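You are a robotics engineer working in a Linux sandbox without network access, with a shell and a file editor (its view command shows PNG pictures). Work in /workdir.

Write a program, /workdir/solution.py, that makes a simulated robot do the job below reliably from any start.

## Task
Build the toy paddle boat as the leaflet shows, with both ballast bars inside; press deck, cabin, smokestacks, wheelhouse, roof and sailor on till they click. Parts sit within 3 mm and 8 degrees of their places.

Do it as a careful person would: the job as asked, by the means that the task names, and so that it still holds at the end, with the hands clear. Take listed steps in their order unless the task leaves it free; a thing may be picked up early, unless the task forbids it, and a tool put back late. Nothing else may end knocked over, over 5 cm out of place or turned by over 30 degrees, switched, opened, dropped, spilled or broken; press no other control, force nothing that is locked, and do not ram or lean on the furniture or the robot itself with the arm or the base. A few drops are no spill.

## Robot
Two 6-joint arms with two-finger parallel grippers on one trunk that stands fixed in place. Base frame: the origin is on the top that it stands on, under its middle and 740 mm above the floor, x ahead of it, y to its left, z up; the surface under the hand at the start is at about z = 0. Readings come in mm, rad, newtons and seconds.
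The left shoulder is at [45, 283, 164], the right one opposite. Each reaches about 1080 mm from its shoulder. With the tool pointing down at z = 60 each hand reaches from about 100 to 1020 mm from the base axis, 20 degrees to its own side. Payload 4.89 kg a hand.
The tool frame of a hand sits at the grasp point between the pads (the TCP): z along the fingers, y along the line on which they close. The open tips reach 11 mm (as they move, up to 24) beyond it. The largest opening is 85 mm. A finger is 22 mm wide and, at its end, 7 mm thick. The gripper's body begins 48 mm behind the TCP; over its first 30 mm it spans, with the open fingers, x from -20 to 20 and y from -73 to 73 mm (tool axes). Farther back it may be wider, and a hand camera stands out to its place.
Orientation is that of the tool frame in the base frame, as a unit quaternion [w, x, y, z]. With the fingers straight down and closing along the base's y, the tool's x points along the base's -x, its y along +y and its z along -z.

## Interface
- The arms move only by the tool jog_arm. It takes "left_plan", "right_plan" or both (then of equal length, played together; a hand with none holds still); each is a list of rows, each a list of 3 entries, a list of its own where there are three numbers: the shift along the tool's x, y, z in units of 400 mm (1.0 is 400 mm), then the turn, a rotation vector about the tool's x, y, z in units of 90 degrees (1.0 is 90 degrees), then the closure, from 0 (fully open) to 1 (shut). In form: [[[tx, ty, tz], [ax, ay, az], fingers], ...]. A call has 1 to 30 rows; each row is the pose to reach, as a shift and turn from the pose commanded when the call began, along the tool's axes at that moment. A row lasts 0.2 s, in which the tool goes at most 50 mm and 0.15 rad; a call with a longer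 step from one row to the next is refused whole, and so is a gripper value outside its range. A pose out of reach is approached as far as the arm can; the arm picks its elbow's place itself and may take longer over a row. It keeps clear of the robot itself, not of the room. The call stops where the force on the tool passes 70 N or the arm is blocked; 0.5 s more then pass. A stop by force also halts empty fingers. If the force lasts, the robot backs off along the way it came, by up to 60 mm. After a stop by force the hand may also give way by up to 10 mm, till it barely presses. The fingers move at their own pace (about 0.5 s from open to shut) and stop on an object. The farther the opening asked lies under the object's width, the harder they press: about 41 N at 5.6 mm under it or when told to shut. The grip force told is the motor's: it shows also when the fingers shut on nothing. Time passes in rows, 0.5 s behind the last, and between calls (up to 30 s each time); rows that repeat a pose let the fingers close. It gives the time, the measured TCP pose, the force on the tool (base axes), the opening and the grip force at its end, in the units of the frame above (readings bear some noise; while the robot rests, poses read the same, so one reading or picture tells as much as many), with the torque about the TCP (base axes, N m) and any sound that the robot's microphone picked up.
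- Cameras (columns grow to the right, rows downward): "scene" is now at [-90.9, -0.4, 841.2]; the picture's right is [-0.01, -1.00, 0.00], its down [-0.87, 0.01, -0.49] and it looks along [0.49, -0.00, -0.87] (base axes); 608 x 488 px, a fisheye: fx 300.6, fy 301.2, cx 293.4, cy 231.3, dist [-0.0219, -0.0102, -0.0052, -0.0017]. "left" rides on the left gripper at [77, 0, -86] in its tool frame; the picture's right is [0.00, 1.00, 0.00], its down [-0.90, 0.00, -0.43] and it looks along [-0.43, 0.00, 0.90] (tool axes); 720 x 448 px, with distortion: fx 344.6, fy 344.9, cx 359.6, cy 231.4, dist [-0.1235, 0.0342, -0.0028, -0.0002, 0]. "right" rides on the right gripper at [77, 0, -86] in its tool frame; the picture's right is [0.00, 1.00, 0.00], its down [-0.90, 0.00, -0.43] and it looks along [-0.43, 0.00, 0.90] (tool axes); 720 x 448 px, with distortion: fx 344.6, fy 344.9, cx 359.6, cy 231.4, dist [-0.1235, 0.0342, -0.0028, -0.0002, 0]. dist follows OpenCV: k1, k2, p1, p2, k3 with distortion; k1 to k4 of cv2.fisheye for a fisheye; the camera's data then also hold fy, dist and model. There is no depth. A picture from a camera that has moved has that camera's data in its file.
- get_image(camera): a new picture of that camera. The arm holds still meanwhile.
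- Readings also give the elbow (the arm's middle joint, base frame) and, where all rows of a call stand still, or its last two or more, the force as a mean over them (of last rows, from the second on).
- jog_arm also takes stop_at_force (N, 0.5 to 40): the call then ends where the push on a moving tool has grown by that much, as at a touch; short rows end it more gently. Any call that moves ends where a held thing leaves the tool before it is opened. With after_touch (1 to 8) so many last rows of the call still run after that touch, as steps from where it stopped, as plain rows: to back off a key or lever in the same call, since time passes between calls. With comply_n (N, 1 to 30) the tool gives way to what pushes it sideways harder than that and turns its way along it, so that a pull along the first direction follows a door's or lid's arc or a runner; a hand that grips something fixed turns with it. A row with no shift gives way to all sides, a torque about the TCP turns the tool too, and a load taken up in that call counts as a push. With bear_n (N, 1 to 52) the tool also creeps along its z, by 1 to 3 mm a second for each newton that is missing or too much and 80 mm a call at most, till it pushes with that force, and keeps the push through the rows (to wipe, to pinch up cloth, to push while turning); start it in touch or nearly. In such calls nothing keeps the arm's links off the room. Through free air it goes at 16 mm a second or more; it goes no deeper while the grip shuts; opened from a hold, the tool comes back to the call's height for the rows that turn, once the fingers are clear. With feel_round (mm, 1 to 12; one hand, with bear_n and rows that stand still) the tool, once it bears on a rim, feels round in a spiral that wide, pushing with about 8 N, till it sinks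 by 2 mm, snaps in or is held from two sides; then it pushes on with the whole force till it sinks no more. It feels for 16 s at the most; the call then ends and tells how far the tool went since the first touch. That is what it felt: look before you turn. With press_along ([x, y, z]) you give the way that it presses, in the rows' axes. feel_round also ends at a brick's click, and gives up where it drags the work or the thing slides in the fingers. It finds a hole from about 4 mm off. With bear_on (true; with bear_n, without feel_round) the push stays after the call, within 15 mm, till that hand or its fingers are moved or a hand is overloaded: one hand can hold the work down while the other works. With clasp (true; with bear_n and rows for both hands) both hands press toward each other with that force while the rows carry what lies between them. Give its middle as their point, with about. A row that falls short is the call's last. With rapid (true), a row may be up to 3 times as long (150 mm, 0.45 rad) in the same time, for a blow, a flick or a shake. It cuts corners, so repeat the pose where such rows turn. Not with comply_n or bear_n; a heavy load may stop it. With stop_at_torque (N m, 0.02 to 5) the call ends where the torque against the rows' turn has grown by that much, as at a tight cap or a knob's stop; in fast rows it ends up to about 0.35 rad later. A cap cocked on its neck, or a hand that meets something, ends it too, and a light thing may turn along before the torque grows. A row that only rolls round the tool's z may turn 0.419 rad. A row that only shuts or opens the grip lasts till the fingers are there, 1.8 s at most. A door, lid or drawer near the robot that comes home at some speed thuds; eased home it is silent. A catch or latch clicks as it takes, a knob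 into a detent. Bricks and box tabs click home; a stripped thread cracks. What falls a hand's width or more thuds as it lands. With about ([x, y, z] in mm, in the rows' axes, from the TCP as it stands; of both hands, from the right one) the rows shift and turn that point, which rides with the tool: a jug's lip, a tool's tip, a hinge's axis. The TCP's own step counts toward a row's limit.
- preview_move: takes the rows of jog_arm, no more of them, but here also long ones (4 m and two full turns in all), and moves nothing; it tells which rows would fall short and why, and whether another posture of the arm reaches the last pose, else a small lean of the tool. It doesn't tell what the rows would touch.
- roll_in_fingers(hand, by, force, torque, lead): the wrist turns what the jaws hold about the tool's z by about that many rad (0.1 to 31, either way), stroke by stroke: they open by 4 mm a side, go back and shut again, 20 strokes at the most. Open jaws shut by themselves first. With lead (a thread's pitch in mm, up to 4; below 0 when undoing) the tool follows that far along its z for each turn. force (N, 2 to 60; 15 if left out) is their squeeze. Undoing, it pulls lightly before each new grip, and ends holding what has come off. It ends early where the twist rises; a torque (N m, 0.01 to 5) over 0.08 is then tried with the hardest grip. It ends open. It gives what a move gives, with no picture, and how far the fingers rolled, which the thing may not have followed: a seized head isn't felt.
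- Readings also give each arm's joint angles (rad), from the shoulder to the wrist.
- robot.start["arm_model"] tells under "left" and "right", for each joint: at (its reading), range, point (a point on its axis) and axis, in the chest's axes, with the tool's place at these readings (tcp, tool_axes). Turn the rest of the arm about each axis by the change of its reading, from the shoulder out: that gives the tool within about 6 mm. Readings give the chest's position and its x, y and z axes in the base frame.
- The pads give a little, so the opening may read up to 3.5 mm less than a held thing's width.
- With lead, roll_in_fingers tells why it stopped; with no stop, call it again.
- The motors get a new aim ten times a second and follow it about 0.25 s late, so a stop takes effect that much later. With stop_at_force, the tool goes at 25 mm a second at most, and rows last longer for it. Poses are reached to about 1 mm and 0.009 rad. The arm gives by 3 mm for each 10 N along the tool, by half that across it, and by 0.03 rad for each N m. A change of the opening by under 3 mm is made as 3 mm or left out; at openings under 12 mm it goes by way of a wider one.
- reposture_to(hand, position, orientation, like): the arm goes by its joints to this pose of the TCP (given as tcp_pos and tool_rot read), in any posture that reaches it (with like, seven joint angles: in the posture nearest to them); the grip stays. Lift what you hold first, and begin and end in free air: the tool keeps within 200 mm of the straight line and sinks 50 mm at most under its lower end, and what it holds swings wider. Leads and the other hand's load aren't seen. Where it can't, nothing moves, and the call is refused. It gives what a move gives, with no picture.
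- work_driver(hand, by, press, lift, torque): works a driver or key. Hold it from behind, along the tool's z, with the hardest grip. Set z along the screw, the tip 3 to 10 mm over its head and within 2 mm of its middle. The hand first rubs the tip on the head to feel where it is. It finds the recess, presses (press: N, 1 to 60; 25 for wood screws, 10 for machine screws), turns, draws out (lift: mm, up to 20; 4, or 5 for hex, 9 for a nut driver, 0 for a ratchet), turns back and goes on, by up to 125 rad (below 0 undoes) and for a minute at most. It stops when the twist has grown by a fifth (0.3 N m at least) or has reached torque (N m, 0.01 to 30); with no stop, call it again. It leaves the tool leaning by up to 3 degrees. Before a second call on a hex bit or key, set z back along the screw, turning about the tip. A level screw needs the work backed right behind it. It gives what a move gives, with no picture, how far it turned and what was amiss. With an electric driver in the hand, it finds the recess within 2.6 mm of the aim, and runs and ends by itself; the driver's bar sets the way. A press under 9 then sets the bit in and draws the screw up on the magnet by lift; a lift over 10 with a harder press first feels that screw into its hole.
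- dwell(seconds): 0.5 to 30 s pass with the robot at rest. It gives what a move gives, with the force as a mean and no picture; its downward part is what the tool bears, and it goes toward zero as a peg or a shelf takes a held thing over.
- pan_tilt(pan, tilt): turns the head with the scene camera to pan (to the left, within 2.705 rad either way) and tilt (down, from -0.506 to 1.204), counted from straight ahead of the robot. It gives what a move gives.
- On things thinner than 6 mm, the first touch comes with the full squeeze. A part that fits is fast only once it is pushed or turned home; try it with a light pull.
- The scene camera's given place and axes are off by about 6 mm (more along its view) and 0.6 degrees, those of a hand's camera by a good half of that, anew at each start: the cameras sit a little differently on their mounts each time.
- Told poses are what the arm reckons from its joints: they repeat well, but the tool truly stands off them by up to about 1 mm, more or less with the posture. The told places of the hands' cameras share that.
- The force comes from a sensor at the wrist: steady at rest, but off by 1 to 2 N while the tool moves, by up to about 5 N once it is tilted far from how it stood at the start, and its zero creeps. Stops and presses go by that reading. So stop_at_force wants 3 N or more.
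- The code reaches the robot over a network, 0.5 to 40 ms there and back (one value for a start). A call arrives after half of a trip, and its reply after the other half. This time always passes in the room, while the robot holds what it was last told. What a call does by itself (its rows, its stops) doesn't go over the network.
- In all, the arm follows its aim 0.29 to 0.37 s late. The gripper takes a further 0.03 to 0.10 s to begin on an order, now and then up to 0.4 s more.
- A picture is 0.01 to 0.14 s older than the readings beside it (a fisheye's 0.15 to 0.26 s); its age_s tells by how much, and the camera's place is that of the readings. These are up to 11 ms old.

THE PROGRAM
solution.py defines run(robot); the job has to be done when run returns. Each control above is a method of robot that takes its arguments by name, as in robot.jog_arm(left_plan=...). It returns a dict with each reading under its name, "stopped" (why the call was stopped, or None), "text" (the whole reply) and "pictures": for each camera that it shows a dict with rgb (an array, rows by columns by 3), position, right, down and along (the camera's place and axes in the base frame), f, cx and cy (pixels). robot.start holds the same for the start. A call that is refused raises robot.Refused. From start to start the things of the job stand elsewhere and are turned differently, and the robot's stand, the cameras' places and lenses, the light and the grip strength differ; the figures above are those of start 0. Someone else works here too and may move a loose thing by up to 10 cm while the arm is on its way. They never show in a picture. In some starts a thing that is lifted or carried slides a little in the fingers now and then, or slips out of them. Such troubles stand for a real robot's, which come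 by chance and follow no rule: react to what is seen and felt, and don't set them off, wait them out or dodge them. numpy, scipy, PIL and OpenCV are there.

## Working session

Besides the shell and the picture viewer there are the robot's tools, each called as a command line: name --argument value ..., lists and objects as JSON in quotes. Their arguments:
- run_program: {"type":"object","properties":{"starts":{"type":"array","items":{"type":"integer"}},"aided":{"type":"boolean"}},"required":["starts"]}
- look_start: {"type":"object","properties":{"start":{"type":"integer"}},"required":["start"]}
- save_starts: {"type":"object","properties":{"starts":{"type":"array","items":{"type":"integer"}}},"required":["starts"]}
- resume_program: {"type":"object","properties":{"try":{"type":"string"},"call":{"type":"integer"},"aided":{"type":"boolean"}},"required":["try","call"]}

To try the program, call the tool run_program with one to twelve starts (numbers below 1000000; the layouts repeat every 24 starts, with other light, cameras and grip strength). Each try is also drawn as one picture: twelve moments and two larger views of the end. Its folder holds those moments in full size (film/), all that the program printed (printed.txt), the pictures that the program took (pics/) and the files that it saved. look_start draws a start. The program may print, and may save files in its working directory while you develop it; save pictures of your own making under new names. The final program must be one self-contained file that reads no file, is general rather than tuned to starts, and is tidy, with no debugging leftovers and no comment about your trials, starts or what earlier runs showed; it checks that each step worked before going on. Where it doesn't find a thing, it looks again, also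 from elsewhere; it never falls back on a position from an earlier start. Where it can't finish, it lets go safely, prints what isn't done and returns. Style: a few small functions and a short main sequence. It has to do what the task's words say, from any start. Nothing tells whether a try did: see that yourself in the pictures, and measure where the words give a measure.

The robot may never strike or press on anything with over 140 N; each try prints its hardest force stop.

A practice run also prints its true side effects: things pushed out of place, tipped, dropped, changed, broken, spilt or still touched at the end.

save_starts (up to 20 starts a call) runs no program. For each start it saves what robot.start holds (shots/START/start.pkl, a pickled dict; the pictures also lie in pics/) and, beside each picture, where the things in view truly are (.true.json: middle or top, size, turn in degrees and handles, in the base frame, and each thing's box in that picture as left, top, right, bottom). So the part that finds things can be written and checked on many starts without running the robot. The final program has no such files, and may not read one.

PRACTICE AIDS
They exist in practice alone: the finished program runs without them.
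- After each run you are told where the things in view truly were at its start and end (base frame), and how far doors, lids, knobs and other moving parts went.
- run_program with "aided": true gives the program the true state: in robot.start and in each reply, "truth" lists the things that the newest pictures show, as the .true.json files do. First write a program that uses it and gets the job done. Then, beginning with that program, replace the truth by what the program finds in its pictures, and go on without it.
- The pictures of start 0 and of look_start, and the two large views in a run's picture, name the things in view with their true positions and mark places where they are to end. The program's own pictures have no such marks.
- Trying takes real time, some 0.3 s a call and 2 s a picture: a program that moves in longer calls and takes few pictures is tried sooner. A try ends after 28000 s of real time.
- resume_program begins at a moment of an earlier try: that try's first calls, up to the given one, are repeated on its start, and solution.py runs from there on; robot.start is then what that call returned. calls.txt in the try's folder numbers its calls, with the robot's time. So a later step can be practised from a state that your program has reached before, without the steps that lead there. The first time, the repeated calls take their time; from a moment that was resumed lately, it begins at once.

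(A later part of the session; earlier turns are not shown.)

View /workdir/v/a.png

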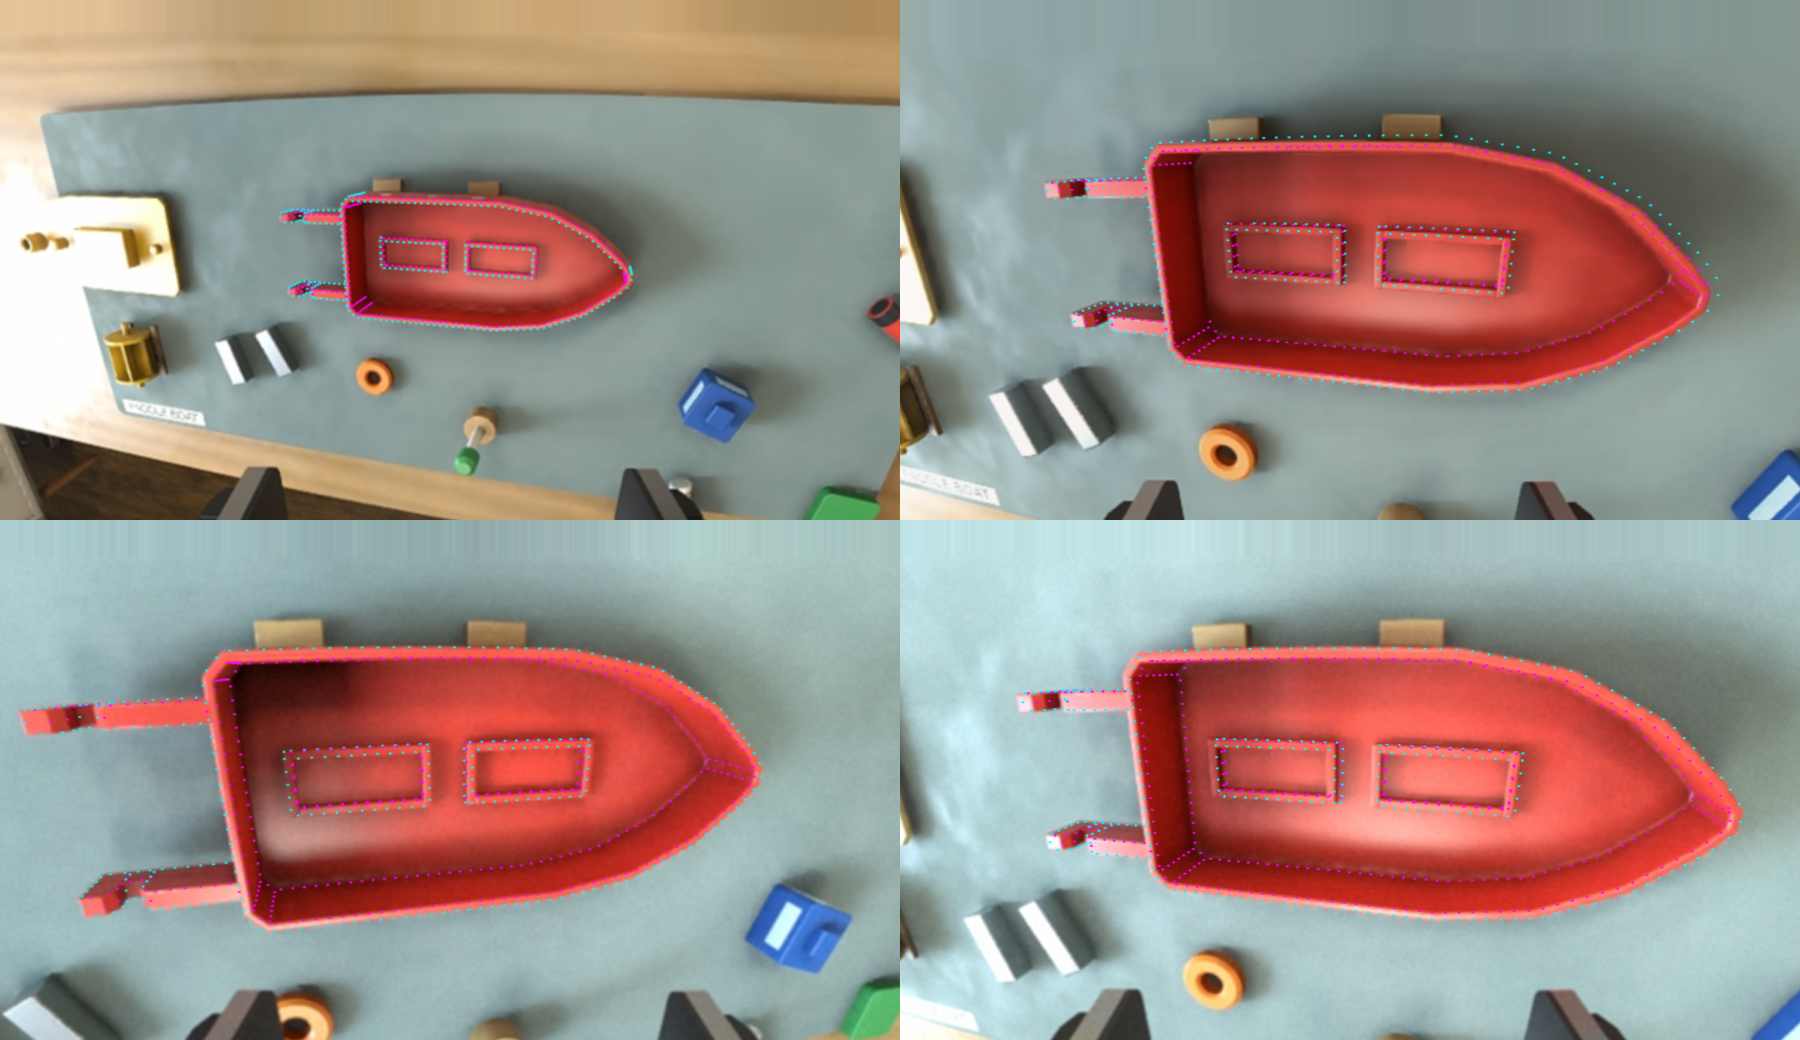

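```bash
cd /workdir; ls; wc -l dev/*.py; cat solution.py
```

```text
dev
pics
runs
shots
solution.py
start0
v
   127 dev/arm.py
    40 dev/ba.py
    31 dev/base.py
   221 dev/cell.py
    11 dev/devsolution.py
    37 dev/exp.py
   116 dev/finder.py
    98 dev/fit0.py
   181 dev/geo.py
   244 dev/job.py
    27 dev/look.py
    13 dev/mosaic.py
   220 dev/motion.py
    22 dev/ortho.py
   120 dev/parts.py
    40 dev/parts_param.py
   129 dev/plan.py
    37 dev/reach.py
    12 dev/show.py
    35 dev/spy.py
    20 dev/t_bar.py
    17 dev/t_barsize.py
    10 dev/t_cal.py
    36 dev/t_close.py
    18 dev/t_col.py
    14 dev/t_dbg.py
    24 dev/t_find.py
    11 dev/t_hull.py
    40 dev/t_plan.py
    28 dev/t_plan2.py
    14 dev/t_pole.py
    15 dev/t_pole2.py
    27 dev/t_scene.py
    15 dev/t_survey.py
   200 dev/vision.py
  2250 total
import os,sys
os.environ['OMP_NUM_THREADS']=os.environ['OPENBLAS_NUM_THREADS']='1'
sys.path.insert(0,'/workdir/dev')
import job,numpy as np
from spy import Spy
np.set_printoptions(precision=2, suppress=True, linewidth=200)
def run(robot):
    spy=Spy(robot); init=job.Cell.__init__
    def hook(self,r): init(self,r); spy.cell=self
    job.Cell.__init__=hook
    job.run(spy)
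```

```bash
cd /workdir/dev; cat geo.py parts.py
```

```text
import copy
import itertools
from functools import cache, cached_property

import cv2
import numpy as np
from scipy.optimize import least_squares
from scipy.spatial import cKDTree
from scipy.spatial.transform import Rotation

# ---------------------------------------------------------------- geometry
# Lengths are in mm; poses are 4 x 4 matrices.

X, Y, Z = np.eye(3)


def pose(position=(0, 0, 0), rotation=np.eye(3)):
    matrix = np.eye(4)
    matrix[:3, :3], matrix[:3, 3] = rotation, position
    return matrix


def shift(x=0.0, y=0.0, z=0.0):
    return pose((x, y, z))


def turn(axis, degrees):
    return pose(rotation=cv2.Rodrigues(np.radians(degrees) * np.asarray(axis, float))[0])


def twist(step):
    """The pose for a shift (mm) and a rotation vector (rad)."""
    return pose(step[:3], cv2.Rodrigues(np.array(step[3:], float))[0])


def untwist(matrix):
    return np.r_[matrix[:3, 3], Rotation.from_matrix(matrix[:3, :3]).as_rotvec()]


def inv(matrix):
    return pose(-matrix[:3, :3].T @ matrix[:3, 3], matrix[:3, :3].T)


def apply(matrix, points):
    return np.asarray(points, float) @ matrix[:3, :3].T + matrix[:3, 3]


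def norm(vectors):
    return np.linalg.norm(vectors, axis=-1)


def unit(vectors):
    return vectors / (norm(vectors)[..., None] + 1e-12)


def angle(a, b):
    return np.degrees(np.arccos(np.clip(unit(a) @ unit(b), -1, 1)))


def heading(matrix):
    return np.degrees(np.arctan2(matrix[1, 0], matrix[0, 0]))


def first(option):
    return option[0]


def cheapest(bounds, rate):
    """The least of the (cost, option) pairs rate(k), whose costs are at least bounds[k]."""
    best = np.inf, None
    for k in np.argsort(bounds):
        if bounds[k] >= best[0]:
            break
        best = min(best, rate(k), key=first)
    return best


def circle(radius, x=0.0, y=0.0, corners=24):
    a = np.arange(corners) * 2 * np.pi / corners
    return np.c_[x + radius * np.cos(a), y + radius * np.sin(a)]


def rectangle(half_x, half_y, x=0.0, y=0.0, radius=0.0):
    arc = np.radians([0, 22.5, 45, 67.5, 90] if radius else [0])
    return np.vstack([np.c_[x + sx * (half_x - radius) + radius * np.cos(arc + k * np.pi / 2),
                            y + sy * (half_y - radius) + radius * np.sin(arc + k * np.pi / 2)]
                      for k, (sx, sy) in enumerate([(1, 1), (-1, 1), (-1, -1), (1, -1)])])


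def loft(colour, *levels, at=np.eye(4)):
    """A solid skinned over (outline, height[, colour from here on]) levels."""
    rings, colours = [], []
    for outline, height, *paint in levels:
        colour = paint[0] if paint else colour
        rings.append(apply(at, np.c_[outline, np.full(len(outline), height)]))
        colours.append(colour)
    return np.array(rings), colours


def prism(colour, outline, bottom, top, at=np.eye(4)):
    return loft(colour, (outline, bottom), (outline, top), at=at)


def lathe(colour, *profile, x=0.0, y=0.0, at=np.eye(4)):
    return loft(colour, *[(circle(r, x, y), *rest) for r, *rest in profile], at=at)


class Shape:
    """Triangles, edges and surface points of a set of lofts. Of a `shiny` one, pictures only show the top reliably."""

    def __init__(self, *lofts, shiny=False):
        self.shiny = shiny
        triangles, paints, edges, sides, colours = [], [], [], [], []
        for rings, paint in lofts:
            ahead = np.roll(rings, -1, 1)
            up = unit(np.cross(rings[0], ahead[0]).sum(0))
            walls = unit(np.cross(ahead[1:] - rings[:-1], rings[1:] - ahead[:-1]))
            faces = np.concatenate([walls[:1] * 0 - up, walls, walls[:1] * 0 + up])
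            tint = [COLOURS.index(c) for c in paint[:1] + paint]
            count = rings.shape[1]
            for k in range(len(rings)):
                edges.append(np.stack([rings[k], ahead[k]], 1))
                sides.append(np.stack([faces[k], faces[k + 1]], 1))
                colours += [tint[k:k + 2]] * count
            for k in range(len(walls)):
                edges.append(np.stack([rings[k], rings[k + 1]], 1))
                sides.append(np.stack([walls[k], np.roll(walls[k], 1, 0)], 1))
                colours += [[tint[k + 1]] * 2] * count
                triangles += [np.stack([rings[k], ahead[k], ahead[k + 1]], 1),
                              np.stack([rings[k], ahead[k + 1], rings[k + 1]], 1)]
                paints += [tint[k + 1]] * 2 * count
            for cap, colour in ((rings[0][::-1], tint[0]), (rings[-1], tint[-1])):
                triangles.append(np.stack([cap[2:] * 0 + cap[0], cap[1:-1], cap[2:]], 1))
                paints += [colour] * (count - 2)
        self.triangles, self.paints = np.vstack(triangles), np.array(paints)
        self.edges, self.sides, self.colours = np.vstack(edges), np.vstack(sides), np.array(colours)
        self.corners = np.vstack([rings.reshape(-1, 3) for rings, _ in lofts])
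        self.centre = (self.corners.min(0) + self.corners.max(0)) / 2
        self.radius = norm(self.corners - self.centre).max()
        self.painted = self.colours[:, 0] != self.colours[:, 1]
        self.creased = (self.sides[:, 0] * self.sides[:, 1]).sum(1) < 0.8
        self.edge_of, self.edge_points = self.sample_edges(spacing=1.2 + self.radius / 40)

    @cached_property
    def skin(self):
        return self.surface(spacing=1 + self.radius / 20)

    @cached_property
    def beacon(self):
        """The most telling colour and the middle of where it is."""
        points, _, colours = self.skin
        colour = (np.bincount(colours, minlength=len(COLOURS)) * np.where(np.arange(len(COLOURS)) < 5, 10, 1)).argmax()
        return colour, points[colours == colour].mean(0)

    @cached_property
    def cloud(self):
        """Points that stand for the shape as an obstacle, without the plate of the board."""
        points, _, colours = self.surface(spacing=3.5)
        rims = self.edge_points[(self.creased & (self.colours[:, 0] != COLOURS.index("board")))[self.edge_of]]
        return np.vstack([points[colours != COLOURS.index("board")], rims])

    def sample_edges(self, spacing):
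        lengths = norm(self.edges[:, 1] - self.edges[:, 0])
        counts = np.maximum(1, np.round(lengths / spacing)).astype(int)
        along = np.concatenate([(np.arange(n) + 0.5) / n for n in counts])[:, None]
        edge_of = np.repeat(np.arange(len(counts)), counts)
        return edge_of, self.edges[edge_of, 0] * (1 - along) + self.edges[edge_of, 1] * along

    def surface(self, spacing):
        """Points about `spacing` apart on the surface, with their normals and colours."""
        a, b, c = self.triangles.transpose(1, 0, 2)
        normals = np.cross(b - a, c - a)
        share = np.cumsum(norm(normals)) / 2 / spacing ** 2
        steps = np.arange(int(share[-1])) + 0.5
        which = np.searchsorted(share, steps)
        u, v = np.sqrt(steps * 0.7548777 % 1)[:, None], (steps * 0.5698403 % 1)[:, None]
        points = a[which] * (1 - u) + b[which] * u * (1 - v) + c[which] * u * v
        return points, unit(normals[which]), self.paints[which]


COLOURS = ["red", "yellow", "orange", "green", "blue", "white", "black", "steel", "wood", "board"]
from geo import *

# ---------------------------------------------------------------- the toy, its board and the leaflet
# The boat's x runs to the bow. A part's z runs up from its foot, or along the bar and the wheel's axle.

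BOARD_TOP = 9.0
LYING = turn(X, 90)


def boat_outline(inset=0.0):
    half = np.array([(91.8, 3), (85, 10.2), (67, 24.4), (42, 35.4), (12, 39.9), (-84, 39.9), (-89.8, 34)])
    outline = np.vstack([half, half[::-1] * [1, -1]])
    ahead = unit(np.roll(outline, -1, 0) - outline) @ [[0, 1], [-1, 0]]
    behind = np.roll(ahead, 1, 0)
    return outline + inset * (ahead + behind) / (1 + (ahead * behind).sum(1))[:, None]


def pocket(x):
    outer, inner = rectangle(23.4, 10.4, x), rectangle(21.2, 8.2, x)
    return loft("red", (outer, 4), (outer, 6.8), (inner, 6.8), (inner, 4.1))


def fork(y):
    profiles = ([(-134.4, 12.6), (-125.4, 12.6), (-125.4, 28.7), (-128.2, 31.7), (-134.4, 31.7)],
                [(-125.4, 12.6), (-118, 12.6), (-118, 21), (-125.4, 21)],
                [(-118, 12.6), (-89.8, 12.6), (-89.8, 31.7), (-115.2, 31.7), (-118, 28.7)])
    return [prism("red", profile, y - 2.9, y + 2.9, at=LYING) for profile in profiles]


def stud(colour, radius, foot, top, x, y=0.0):
    return lathe(colour, (radius, foot), (radius, top - 1), (radius - 1, top), x=x, y=y)


HULL = Shape(loft("red", (boat_outline(), 0), (boat_outline(), 31.6), (boat_outline(2.7), 31.6), (boat_outline(2.7), 4)),
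             pocket(-50), pocket(10), *fork(25.5), *fork(-25.5))
BEVELLED = np.array([(7, 6.5), (6.5, 7), (-6.5, 7), (-7, 6.5), (-7, -6.5), (-6.5, -7), (6.5, -7), (7, -6.5)])
BAR = Shape(loft("steel", (BEVELLED * 0.93, -20), (BEVELLED, -19.5), (BEVELLED, 19.5), (BEVELLED * 0.93, 20)), shiny=True)
WHEEL = Shape(lathe("yellow", (3, -31), (3, -20), (18.8, -20), (18.8, -17), (3, -17),
                    (3, 17), (18.8, 17), (18.8, 20), (3, 20), (3, 31)))
DECK = Shape(prism("yellow", boat_outline(3.3), 0, 5.1), prism("yellow", boat_outline(), 5.1, 8.7),
             prism("yellow", rectangle(27.7, 14.6, -26), 8.7, 21.1),
             stud("yellow", 3.85, 8.7, 15.7, -77), stud("yellow", 4.8, 8.7, 21.6, 30),
             lathe("yellow", (7.8, 8.7), (7.8, 24.9), (5.8, 24.9), (4.3, 23.4), (4.3, 9), x=60))
CABIN = Shape(prism("white", rectangle(37, 23, radius=3), 0, 27.7), prism("white", rectangle(8.6, 8.6, 19), 27.7, 35),
              stud("white", 4.3, 27.7, 35.7, -22, 11.5), stud("white", 4.3, 27.7, 35.7, -22, -11.5))
STACK = Shape(lathe("red", (5, 8), (5.8, 0), (7.9, 0), (7.9, 31, "black"), (7.9, 39.8)))
WHEELHOUSE = Shape(prism("blue", rectangle(16.9, 16.9, radius=3), 0, 24.7), prism("blue", rectangle(6.6, 6.6), 24.7, 30.4))
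ROOF = Shape(loft("green", (rectangle(6.9, 6.9, radius=0.1), 6), (rectangle(6.9, 6.9, radius=0.1), 0),
                  (rectangle(20, 20, radius=5), 0), (rectangle(20, 20, radius=5), 9.4)))
RING = Shape(lathe("orange", (7.3, 0), (12.8, 0), (14.6, 1.8), (14.6, 7.2), (12.8, 9), (7.3, 9), (5.8, 7.5), (5.8, 1.5), (7.3, 0.01)))
SAILOR = Shape(lathe("blue", (8.3, 0), (8.3, 18.9), (4.3, 22, "wood"), (6.5, 24.2), (6.5, 31.9, "white"),
                     (7.7, 32), (7.7, 36), (6.2, 37)))
MAST = Shape(lathe("white", (4, 0), (4, 50.9, "green"), (7.4, 51), (7.4, 63), (4.5, 66)))

BOARD_SIZE = np.array([335.0, 140.0])
BOARD = Shape(prism("board", rectangle(*BOARD_SIZE, radius=10), -BOARD_TOP, 0),
              *[prism("wood", rectangle(10, 4, x, y), 0, 5) for x in (-25, 41) for y in (-5, 85)],
              *[prism("wood", rectangle(3, 23, x, -60), 0, 4) for x in (-254, -286)],
              prism("white", rectangle(49.5, 6.8, -272.5, -127.2), 0, 0.3),
              lathe("wood", (11, 0), (11, 16), (5, 16), (5, 1), x=45, y=-85))
HULL_ON_BOARD = shift(43.3, 40)
LEAFLET = Shape(prism("white", rectangle(210, 152, y=152), -1, 1, at=shift(y=-96) @ turn(X, 59.65)),
                prism("white", rectangle(210, 96.5), 0, 3))


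def floor(board, points, overhang=0):
    """The height of the board or the table under points."""
    return BOARD_TOP * (abs(apply(inv(board.pose), points)[..., :2]) < BOARD_SIZE + overhang).all(-1)


class Thing:
    def __init__(self, name, shape, pose=None):
        self.name, self.shape, self.pose = name, shape, pose

    def centre(self):
        return apply(self.pose, self.shape.centre)


class Part(Thing):
    """A loose part.

    seats:   its possible places in the hull's frame
    order:   how many turns about its z leave it looking the same; `reversible` if it may be turned end over end
    pinches: (frame on the line between the finger tips, closing along the frame's y; width) for each way to hold it
    entry:   how far above its seat it first meets the boat when it is off the mark
    button:  where to press it, if it clicks
    """

    def __init__(self, name, shape, seats, order, pinches, entry, button=None, reversible=False, lying=False):
        super().__init__(name, shape)
        self.seats, self.order, self.pinches, self.entry, self.button = seats, order, pinches, entry, button
        flips = [np.eye(4)] + [pose(shape.centre) @ turn(Y, 180) @ pose(-shape.centre)] * reversible
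        self.likenesses = np.array([flip @ turn(Z, 360 * k / order) for flip in flips for k in range(order)])
        self.reversible, self.seat, self.presses, self.clicked, self.fallen = reversible, None, 0, False, False
        self.rests = []
        for rest in [LYING] * lying + [turn(axis, degrees) for axis in (X, Y) for degrees in (0, 90, -90, 180)]:
            if all((self.likenesses[:, :3, :3] @ known[2, :3] @ rest[2, :3]).max() < 0.9 for known in self.rests):
                self.rests.append(pose(-apply(rest, shape.beacon[1]) * (1, 1, 0) - apply(rest, shape.corners).min(0) * Z) @ rest)


ROUND = 24


def kit():
    """The parts in the leaflet's order."""
    pockets = [shift(x, 0, 11) @ turn(Y, 90) for x in (-50, 10)]
    bar_pinches = [(shift(), 14), (shift(z=8), 14), (LYING, 40), (LYING @ shift(x=5), 40)]
    deck_pinches = [(shift(-12, 0, 13), 29.5), (shift(-30, 0, 13), 29.5), (shift(-26, 0, 13) @ turn(Z, 90), 55.4)]
    funnels = [shift(-48, y, 64) for y in (11.5, -11.5)]
    return [
        *[Part("ballast bar", BAR, pockets, 4, bar_pinches, 3, reversible=True, lying=True) for _ in pockets],
        Part("paddle wheel", WHEEL, [shift(-121.7, 0, 24) @ LYING], ROUND, [(LYING @ shift(z=12), 40)], 10, reversible=True, lying=True),
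        Part("deck", DECK, [shift(z=27)], 1, deck_pinches, 5, button=(-12, 0, 21.1)),
        Part("cabin", CABIN, [shift(-26, 0, 36)], 1, [(shift(z=13), 46), (shift(z=13) @ turn(Z, 90), 74)], 12, button=(-4, 0, 27.7)),
        *[Part("smokestack", STACK, funnels, ROUND, [(shift(z=z), 16) for z in (22, 28)], 8, button=(0, 0, 39.8), lying=True) for _ in funnels],
        Part("wheelhouse", WHEELHOUSE, [shift(-7, 0, 64)], 4, [(shift(z=12), 34)], 7, button=(0, 0, 30.4)),
        Part("roof", ROOF, [shift(-7, 0, 89)], 4, [(shift(z=4), 40)], 6, button=(0, 0, 9.4)),
        Part("life ring", RING, [shift(30, 0, 36)], ROUND, [(shift(z=3.5), 29)], 12, reversible=True),
        Part("sailor", SAILOR, [shift(-77, 0, 36)], ROUND, [(shift(z=z), 16.5) for z in (10, 15)], 7, button=(0, 0, 37), lying=True),
        Part("mast", MAST, [shift(60, 0, 36)], ROUND, [(shift(z=54), 15), (shift(z=38), 8)], 16)]
```

```bash
cd /workdir/dev; cat arm.py vision.py
```

```text
from geo import *

# ---------------------------------------------------------------- the arms

UPPER_ARM, FOREARM, WRIST, HAND, SIDESTEP = 425.0, 392.0, 100.0, 242.0, 134.0
FULL_OPENING = 85.0
DOWN = pose(rotation=np.diag([-1.0, 1.0, -1.0]))


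def tip_depth(opening):
    """How far the finger tips reach beyond the TCP."""
    return np.sqrt(57.0 ** 2 - (opening / 2 - 5) ** 2) - 32.4


def gripper_boxes(opening, closed_to=None):
    """Boxes (low corner, high corner) round the hand, swept between two openings."""
    inner = opening if closed_to is None else closed_to
    near, far, tip, back = inner / 2, opening / 2, tip_depth(inner), tip_depth(opening)
    finger = np.array([[(-11, near, back - 38), (11, far + 7, tip)],
                       [(-8, near, back - 42), (8, far + 13, tip - 6)],
                       [(-15, near, back - 62), (15, far + 34, tip - 41)],
                       [(-20, near / 2 + 6, -70), (20, far + 14, tip - 56)],
                       [(-15, 40, -98), (15, 66 + opening / 9, tip - 58 - (85 - opening) / 4)]])
    mirrored = finger.copy()
    mirrored[:, :, 1] = -finger[:, ::-1, 1]
    body = [[(-20, -42, -100), (20, 42, -47)], [(-39, -39, -200), (39, 39, -97)],
            [(-57, -23, -124), (-29, 23, -79)], [(38, -23, -128), (103, 23, -79)]]
    return np.concatenate([finger, mirrored, body])


def box_distance(points, boxes):
    points = np.ascontiguousarray(points.T[:, None], np.float32)
    low, high = np.float32(boxes.transpose(1, 2, 0)[..., None])
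    return np.sqrt((np.maximum(np.maximum(low - points, points - high), 0) ** 2).sum(0).min(0))


def beads(start, end, count):
    return [start + (end - start) * f for f in np.linspace(0, 1, count)]


def sphere_gap(centres, radii, others, other_radii):
    a, b = np.float32(centres), np.float32(others).swapaxes(-1, -2)
    apart = np.sqrt(abs((a * a).sum(-1, keepdims=True) - 2 * a @ b + (b * b).sum(-2, keepdims=True)))
    return ((apart - np.float32(other_radii)).min(-1) - radii).min(-1)


class Kinematics:
    """One six-joint arm in its elbow-up posture. All methods take rows of joint angles or poses."""

    RADII = np.repeat([63.0, 61, 54, 57, 41, 42, 42, 40, 30, 26, 22], [3, 4, 11, 4, 11, 5, 4, 5, 2, 4, 2])
    ROOT, MIDDLE, TOOL = slice(0, 18), slice(18, 33), slice(38, None)

    def __init__(self, side, base, limits):
        self.side, self.base, self.limits = side, np.array(base, float), np.array(limits)

    def frames(self, q):
        q = np.atleast_2d(q).T[:, :, None]
        forward = np.cos(q[0]) * X - self.side * np.sin(q[0]) * Y
        inward = -self.side * np.cross(Z, forward)
        elbow = self.base + UPPER_ARM * (np.sin(q[1]) * forward + np.cos(q[1]) * Z)
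        wrist = elbow + FOREARM * (np.sin(q[1] + q[2]) * forward + np.cos(q[1] + q[2]) * Z)
        link = np.cos(q[1] + q[2] - q[3]) * forward - np.sin(q[1] + q[2] - q[3]) * Z
        z = np.cos(q[4]) * inward + self.side * np.sin(q[4]) * np.cross(link, inward)
        x = -np.cos(q[5]) * link + self.side * np.sin(q[5]) * np.cross(z, link)
        tool = np.tile(np.eye(4), (len(z), 1, 1))
        tool[:, :3] = np.stack([x, np.cross(z, x), z, wrist + SIDESTEP * inward + WRIST * link + HAND * z], 2)
        return inward, elbow, wrist, link, tool

    def tool(self, q):
        return self.frames(q)[-1]

    def joints(self, tools, roll=None):
        """Joint angles for tool poses, or for their places and z axes with the wrist at `roll`; NaN if out of reach."""
        tools = np.reshape(tools, (-1, 4, 4))
        x, z = tools[:, :3, 0], tools[:, :3, 2]
        centre = tools[:, :3, 3] - HAND * z - self.base
        with np.errstate(invalid="ignore"):
            bearing = np.arctan2(centre[:, 1], centre[:, 0]) + self.side * np.arcsin(SIDESTEP / norm(centre[:, :2]))
            forward = np.cos(bearing)[:, None] * X + np.sin(bearing)[:, None] * Y
            across = np.cross(Z, forward)
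            link = unit(np.cross(z, across))
            out, up = ((centre - WRIST * link) * forward).sum(1), (centre - WRIST * link)[:, 2]
            elbow = np.arccos((out ** 2 + up ** 2 - UPPER_ARM ** 2 - FOREARM ** 2) / (2 * UPPER_ARM * FOREARM))
            lean = np.arctan2(out, up) - np.arctan2(FOREARM * np.sin(elbow), UPPER_ARM + FOREARM * np.cos(elbow))
            pitch = lean + elbow + np.arctan2(link[:, 2], (link * forward).sum(1))
            swing = np.arccos(np.clip(-self.side * (z * across).sum(1), -1, 1))
            if roll is None:
                roll = np.arctan2(self.side * (x * np.cross(z, link)).sum(1), -(x * link).sum(1))
            q = np.c_[-self.side * bearing, lean, elbow, pitch, swing, roll + 0 * swing]
            q[~(self.room(q) > 0)] = np.nan
        return q

    def room(self, q):
        """Distance (rad) to the nearest joint limit or straightened joint."""
        spare = np.minimum(q - self.limits[:, 0], self.limits[:, 1] - q).min(-1) - 0.03
        return np.minimum(spare, np.minimum(q[..., 2] - 0.2, 1.2 - abs(q[..., 4] - np.pi / 2)))

    def spheres(self, q):
        """Centres of the spheres (see RADII) that cover the arm down to the knuckles."""
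        inward, elbow, wrist, link, tool = self.frames(q)
        base, (x, y, z, tcp) = self.base + 0 * elbow, tool[:, :3].transpose(2, 0, 1)
        centre = tcp - HAND * z
        chain = (beads(base - 100 * Z, base + 20 * Z, 3) + beads(base + 38 * inward, base + 158 * inward, 4)
                 + beads(base + 138 * inward, elbow + 138 * inward, 11) + beads(elbow + 20 * inward, elbow + 150 * inward, 4)
                 + beads(elbow + 7 * inward, wrist + 7 * inward, 11) + beads(wrist - 13 * inward, wrist + 127 * inward, 5)
                 + beads(centre - 120 * link, centre, 4) + beads(centre - 22 * z, tcp - 100 * z, 5)
                 + [tcp - 100 * z + 82 * x, tcp - 100 * z - 40 * x]
                 + [tcp - d * z + s * y for d in (75, 45) for s in (-50, 50)] + beads(tcp - 60 * z, tcp - 25 * z, 2))
        return np.stack(chain, 1)

    def self_gap(self, spheres):
        return np.minimum(*(sphere_gap(spheres[:, a], self.RADII[a], spheres[:, b], self.RADII[b])
                            for a, b in ((self.ROOT, slice(33, None)), (self.MIDDLE, self.TOOL))))


def leaflet_gap(leaflet, points):
    """Distance to the leaning sheet, the props behind it and its base plate."""
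    x, y, z = np.moveaxis(apply(inv(leaflet), points), -1, 0)
    ahead, up = -0.863 * (y + 96) + 0.505 * z, 0.505 * (y + 96) + 0.863 * z
    sheet = [abs(x) - 210, abs(ahead) - 2, up - 306]
    props = [abs(x) - 150, ahead, 0.97 * (y - 97) + 0.24 * z]
    plate = [abs(x) - 210, abs(y) - 97, z - 3]
    return np.min([norm(np.maximum(np.stack(faces, -1), 0)) for faces in (sheet, props, plate)], 0)


POLE = np.array([15 * Z, 65 * Z, *beads(108 * Z + 55 * X, 108 * Z - 90 * X, 6), *beads(130 * Z, 850 * Z - 110 * X, 19)])
POLE_RADII = np.repeat([58.0, 45, 40, 80], [1, 1, 24, 1])
from parts import *
from arm import *

# ---------------------------------------------------------------- pictures

BOARD_COLOUR = np.array([112.0, 126.0, 123.0])
HUES = {"red": (0, 13), "yellow": (53, 11), "orange": (26, 10), "green": (128, 28), "blue": (222, 20), "wood": (28, 14)}


def ramp(values, low, high):
    return np.clip((values - low) / (high - low), 0, 1)


class View:
    def __init__(self, picture, mount=np.eye(4), hand=np.empty((0, 3, 3))):
        left, _, right = np.linalg.svd(np.array([picture["right"], picture["down"], picture["along"]]).T)
        self.told, self.hand = pose(picture["position"], left @ right), hand
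        self.pose = self.told @ mount
        self.focal, self.middle = np.array([picture["f"], picture["fy"]]), np.array([picture["cx"], picture["cy"]])
        self.lens, self.fisheye = picture["dist"], picture["model"] == "fisheye"
        self.image = cv2.GaussianBlur(np.float32(picture["rgb"]), (0, 0), 0.6)
        self.tint(BOARD_COLOUR)

    def project(self, points):
        local = apply(inv(self.pose), points)
        flat = local[..., :2] / np.maximum(local[..., 2:], 1)
        square = (flat ** 2).sum(-1, keepdims=True) + 1e-12
        if self.fisheye:
            theta = np.arctan(np.sqrt(square))
            flat = flat / np.sqrt(square) * theta * np.polyval([*self.lens[::-1], 1], theta ** 2)
        else:
            k1, k2, p1, p2, k3 = self.lens
            radial = np.polyval([k3, k2, k1, 1], np.minimum(square, 2.5))
            flat = flat * (radial + 2 * (flat @ [p2, p1])[..., None]) + square * [p2, p1]
        return flat * self.focal + self.middle

    def inside(self, pixels):
        return ((pixels > 4) & (pixels < np.array(self.image.shape[1::-1]) - 5)).all(-1)

    def unobstructed(self, pixels):
        """In the picture and clear of the open fingers."""
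        across, down = np.moveaxis((pixels - self.middle) / self.focal, -1, 0)
        return self.inside(pixels) & (self.fisheye | (down < 0.1) | ((abs(across) < 0.26) & (down < 0.49)))

    def balance(self, board):
        """Take the board's colour for the measure of light and colour cast."""
        pixels = self.project(apply(board.pose, grid(*BOARD_SIZE, 10)))
        seen = sample(self.image, pixels[self.unobstructed(pixels)])
        seen = seen[np.ptp(seen, axis=1) < 0.3 * seen.max(1)]
        if len(seen) > 10:
            self.tint(np.median(seen, 0))

    def tint(self, board_colour):
        """Rate how much each pixel looks like each of COLOURS."""
        gain = BOARD_COLOUR / board_colour
        balanced = np.where(self.image.min(2, keepdims=True) > 245, gain.mean(), gain) * self.image
        hue, saturation, value = cv2.split(cv2.cvtColor(np.float32(balanced), cv2.COLOR_RGB2HSV))
        rates = {name: ramp(abs((hue - centre + 180) % 360 - 180), width + 6, width)
                 * ramp(saturation, 0.15, 0.35) * ramp(value, 15, 35) for name, (centre, width) in HUES.items()}
        rates["orange"] *= ramp(saturation, 0.36, 0.6) / 2 + ramp(value, 70, 130) / 2
        rates["board"] = ramp(balanced @ [-0.5, 1, -0.5] / (balanced.sum(2) + 1), 0.006, 0.018)
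        grey = ramp(saturation, 0.33, 0.18)
        rates["white"] = grey * np.maximum(ramp(value, 145, 185), (1 - rates["board"]) * ramp(value, 80, 120))
        rates["black"] = ramp(value, 90, 60)
        rates["steel"] = grey * np.maximum(1 - rates["board"], 0.3 + 0.7 * ramp(value, 145, 170))
        self.rates = np.stack([rates[name] for name in COLOURS]).astype(np.float32)

    def rate(self, colours, pixels):
        whole = np.clip(np.rint(pixels), 0, np.array(self.image.shape[1::-1]) - 1).astype(int)
        return self.rates[colours, whole[..., 1], whole[..., 0]]


def grid(half_x, half_y, spacing):
    x, y = np.meshgrid(np.arange(-half_x, half_x + 0.1, spacing), np.arange(-half_y, half_y + 0.1, spacing))
    return np.stack([x, y, 0 * x], -1)


def sample(image, pixels):
    flat = np.resize(np.float32(pixels), (np.size(pixels) // 2048 + 1, 1024, 2))
    values = cv2.remap(image, flat, None, cv2.INTER_CUBIC, borderMode=cv2.BORDER_REPLICATE)
    return values.reshape(-1, 3)[:np.size(pixels) // 2].reshape(*np.shape(pixels)[:-1], 3)


def contrast(difference):
    """The size of a colour difference, in which a mere change of brightness counts half."""
    return norm(difference - 0.5 * difference.mean(-1, keepdims=True))


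# ---------------------------------------------------------------- fitting shapes to pictures

def hidden(eye, points, triangles):
    a, b, c = np.float32(triangles - eye).transpose(1, 0, 2)
    normals = np.cross(b - a, c - a)
    depth = (normals * a).sum(1)
    a, b, c, normals, depth = (values[depth < 0] for values in (a, b, c, normals, depth))
    rays = np.float32(points - eye - 0.8 * unit(points - eye))
    within = (rays @ np.cross(a, b).T < 0) & (rays @ np.cross(b, c).T < 0) & (rays @ np.cross(c, a).T < 0)
    return (within & (rays @ normals.T < depth)).any(1)


def in_sight(view, thing, points, scenery):
    """Which of a thing's points neither the hand, the thing itself nor the scenery hides."""
    eye = view.pose[:3, 3]
    triangles = [view.hand, apply(thing.pose, thing.shape.triangles)]
    for other in scenery:
        if other is not thing and other.pose is not None:
            cones = sum(np.degrees(np.arcsin(min(1, t.shape.radius / norm(t.centre() - eye)))) for t in (thing, other))
            if angle(thing.centre() - eye, other.centre() - eye) < cones:
                triangles.append(apply(other.pose, other.shape.triangles))
    return view.inside(view.project(points)) & ~hidden(eye, points, np.vstack(triangles))


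def trace(view, thing, scenery, reach):
    """Match a thing's visible edges to the picture's, up to `reach` pixels away.

    Gives the edge points, how far each lies from its match (px), how that changes with the point's place,
    how strong the match is and whether the point is on the outline.
    """
    shape = thing.shape
    facing = ((apply(inv(thing.pose), view.pose[:3, 3]) - shape.edges[:, :1]) * shape.sides).sum(2) > 0
    outline = (facing[:, 0] != facing[:, 1]) | (facing.all(1) & shape.painted)
    visible = outline | (facing.all(1) & shape.creased)
    if shape.shiny:
        outline = visible = (facing & (shape.sides @ thing.pose[2, :3] > 0.85)).any(1)
    index = np.flatnonzero(visible[shape.edge_of])
    index = index[in_sight(view, thing, apply(thing.pose, shape.edge_points[index]), scenery)]
    points, ends = apply(thing.pose, shape.edge_points[index]), apply(thing.pose, shape.edges[shape.edge_of[index]])
    pixels = view.project(points)
    gradient = (view.project(points[:, None] + 0.01 * np.eye(3)) - pixels[:, None]) / 0.01
    along = unit(np.einsum("ni,nij->nj", ends[:, 1] - ends[:, 0], gradient))
    across = along @ [[0, 1], [-1, 0]]
    steps = np.arange(-reach - 1, reach + 1.01, 0.25)
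    profile = sum(sample(view.image, (pixels + k * along)[:, None] + steps[:, None] * across[:, None]) for k in (-1, 0, 1)) / 3
    slope = contrast(profile[:, 4:] - profile[:, :-4])
    before, peak, after, steps = slope[:, :-2], slope[:, 1:-1], slope[:, 2:], steps[3:-3]
    height = peak * ((peak >= after) & (peak > before))
    best = np.arange(len(index)), np.argmax(height * np.exp(-0.5 * (steps / reach) ** 2), 1)
    misses = steps[best[1]] + np.clip((before - after)[best] / (8 * (before - 2 * peak + after)[best] - 1e-6), -0.125, 0.125)
    return points, misses, np.einsum("nij,nj->ni", gradient, across), ramp(height[best], 3, 18), outline[shape.edge_of[index]]


def fit(things, views, scenery, spread, reaches=(5, 4, 3, 2, 1.5, 1.5), frame=None):
    """Move things as one till their edges match the views; `spread` (mm, rad) is what to expect in `frame`."""
    frame = pose(things[0].centre()) if frame is None else frame
    relative = [inv(frame) @ thing.pose for thing in things]
    stiffness, correction = 1 / np.square(spread), np.zeros(6)
    for reach in reaches:
        normal, pull, moved = np.diag(stiffness), -stiffness * correction, frame @ twist(correction)
        for view in views:
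            points, misses, gradients, strength, outline = map(np.concatenate, zip(*(
                trace(view, thing, scenery, reach) for thing in things)))
            weights = strength * np.where(outline, 1, 0.5) / (1 + (misses / (0.3 * reach)) ** 2)
            weights *= min(1, 60 / (weights.sum() + 1)) / 0.35 ** 2
            rows = np.c_[gradients @ frame[:3, :3], np.cross(points - moved[:3, 3], gradients) @ frame[:3, :3]]
            normal += rows.T @ (rows * weights[:, None])
            pull += rows.T @ (weights * misses)
        correction += np.linalg.solve(normal, pull)
        for thing, offset in zip(things, relative):
            thing.pose = frame @ twist(correction) @ offset


def evidence(thing, views, scenery):
    """The shares of a thing's visible edges and surface that the views bear out, and how much of it they show."""
    edges, paint, shown = [np.zeros(2)], [np.zeros(2)], 0
    points, normals, colours = thing.shape.skin
    points, normals = apply(thing.pose, points), normals @ thing.pose[:3, :3].T
    for view in views:
        _, misses, _, strength, outline = trace(view, thing, scenery, 2)
        weights = np.where(outline, 1, 0.5)
        edges.append([weights @ (strength * ramp(abs(misses), 1.6, 0.6)), weights.sum()])
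        front = ((unit(view.pose[:3, 3] - points) * normals).sum(1) > 0.25) & (normals[:, 2] > (0.85 if thing.shape.shiny else -2))
        seen = np.flatnonzero(front)[in_sight(view, thing, points[front], scenery)]
        paint.append([view.rate(colours[seen], view.project(points[seen])).sum(), len(seen)])
        shown = max(shown, len(seen) / max(1, front.sum()))
    return *(good / max(count, 10) for good, count in (np.sum(edges, 0), np.sum(paint, 0))), shown


def likeness(shape, poses, views, blur):
    """A quick rating of many poses by the contrast across the outline, taken `blur` mm to each side."""
    points, sides = shape.edge_points, shape.sides[shape.edge_of]
    total, count = np.zeros(len(poses)), np.zeros(len(poses))
    for view in views:
        eyes = np.einsum("pji,pj->pi", poses[:, :3, :3], view.pose[:3, 3] - poses[:, :3, 3])
        facing = np.tensordot(eyes, sides, (1, 2)) > (sides * points[:, None]).sum(2)
        if shape.shiny:
            facing &= np.tensordot(poses[:, 2, :3], sides, (1, 2)) > 0.85
        which, index = np.nonzero(facing[..., 0] != facing[..., 1])
        edges = shape.edges[shape.edge_of[index]]
        outward = unit(np.cross(edges[:, 1] - edges[:, 0], points[index] - eyes[which]))
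        behind = sides[index, facing[which, index, 0].astype(int)] if shape.shiny else sides[index].sum(1)
        outward *= blur * np.sign((outward * behind).sum(1))[:, None]
        inner, outer = (view.project(np.einsum("nij,nj->ni", poses[which, :3, :3], points[index] + way) + poses[which, :3, 3])
                        for way in (-outward, outward))
        colours = shape.colours[shape.edge_of[index], facing[which, index, 1].astype(int)]
        step = ramp(contrast(sample(view.image, inner) - sample(view.image, outer)), 4, 40)
        rating = view.rate(colours, inner) * (0.2 + step) - 0.2 * view.rate(colours, outer)
        seen = view.unobstructed(outer)
        total += np.bincount(which, rating * seen, len(poses))
        count += np.bincount(which, 0.1 + 0.9 * seen, len(poses))
    return total / np.maximum(count, 1)
```

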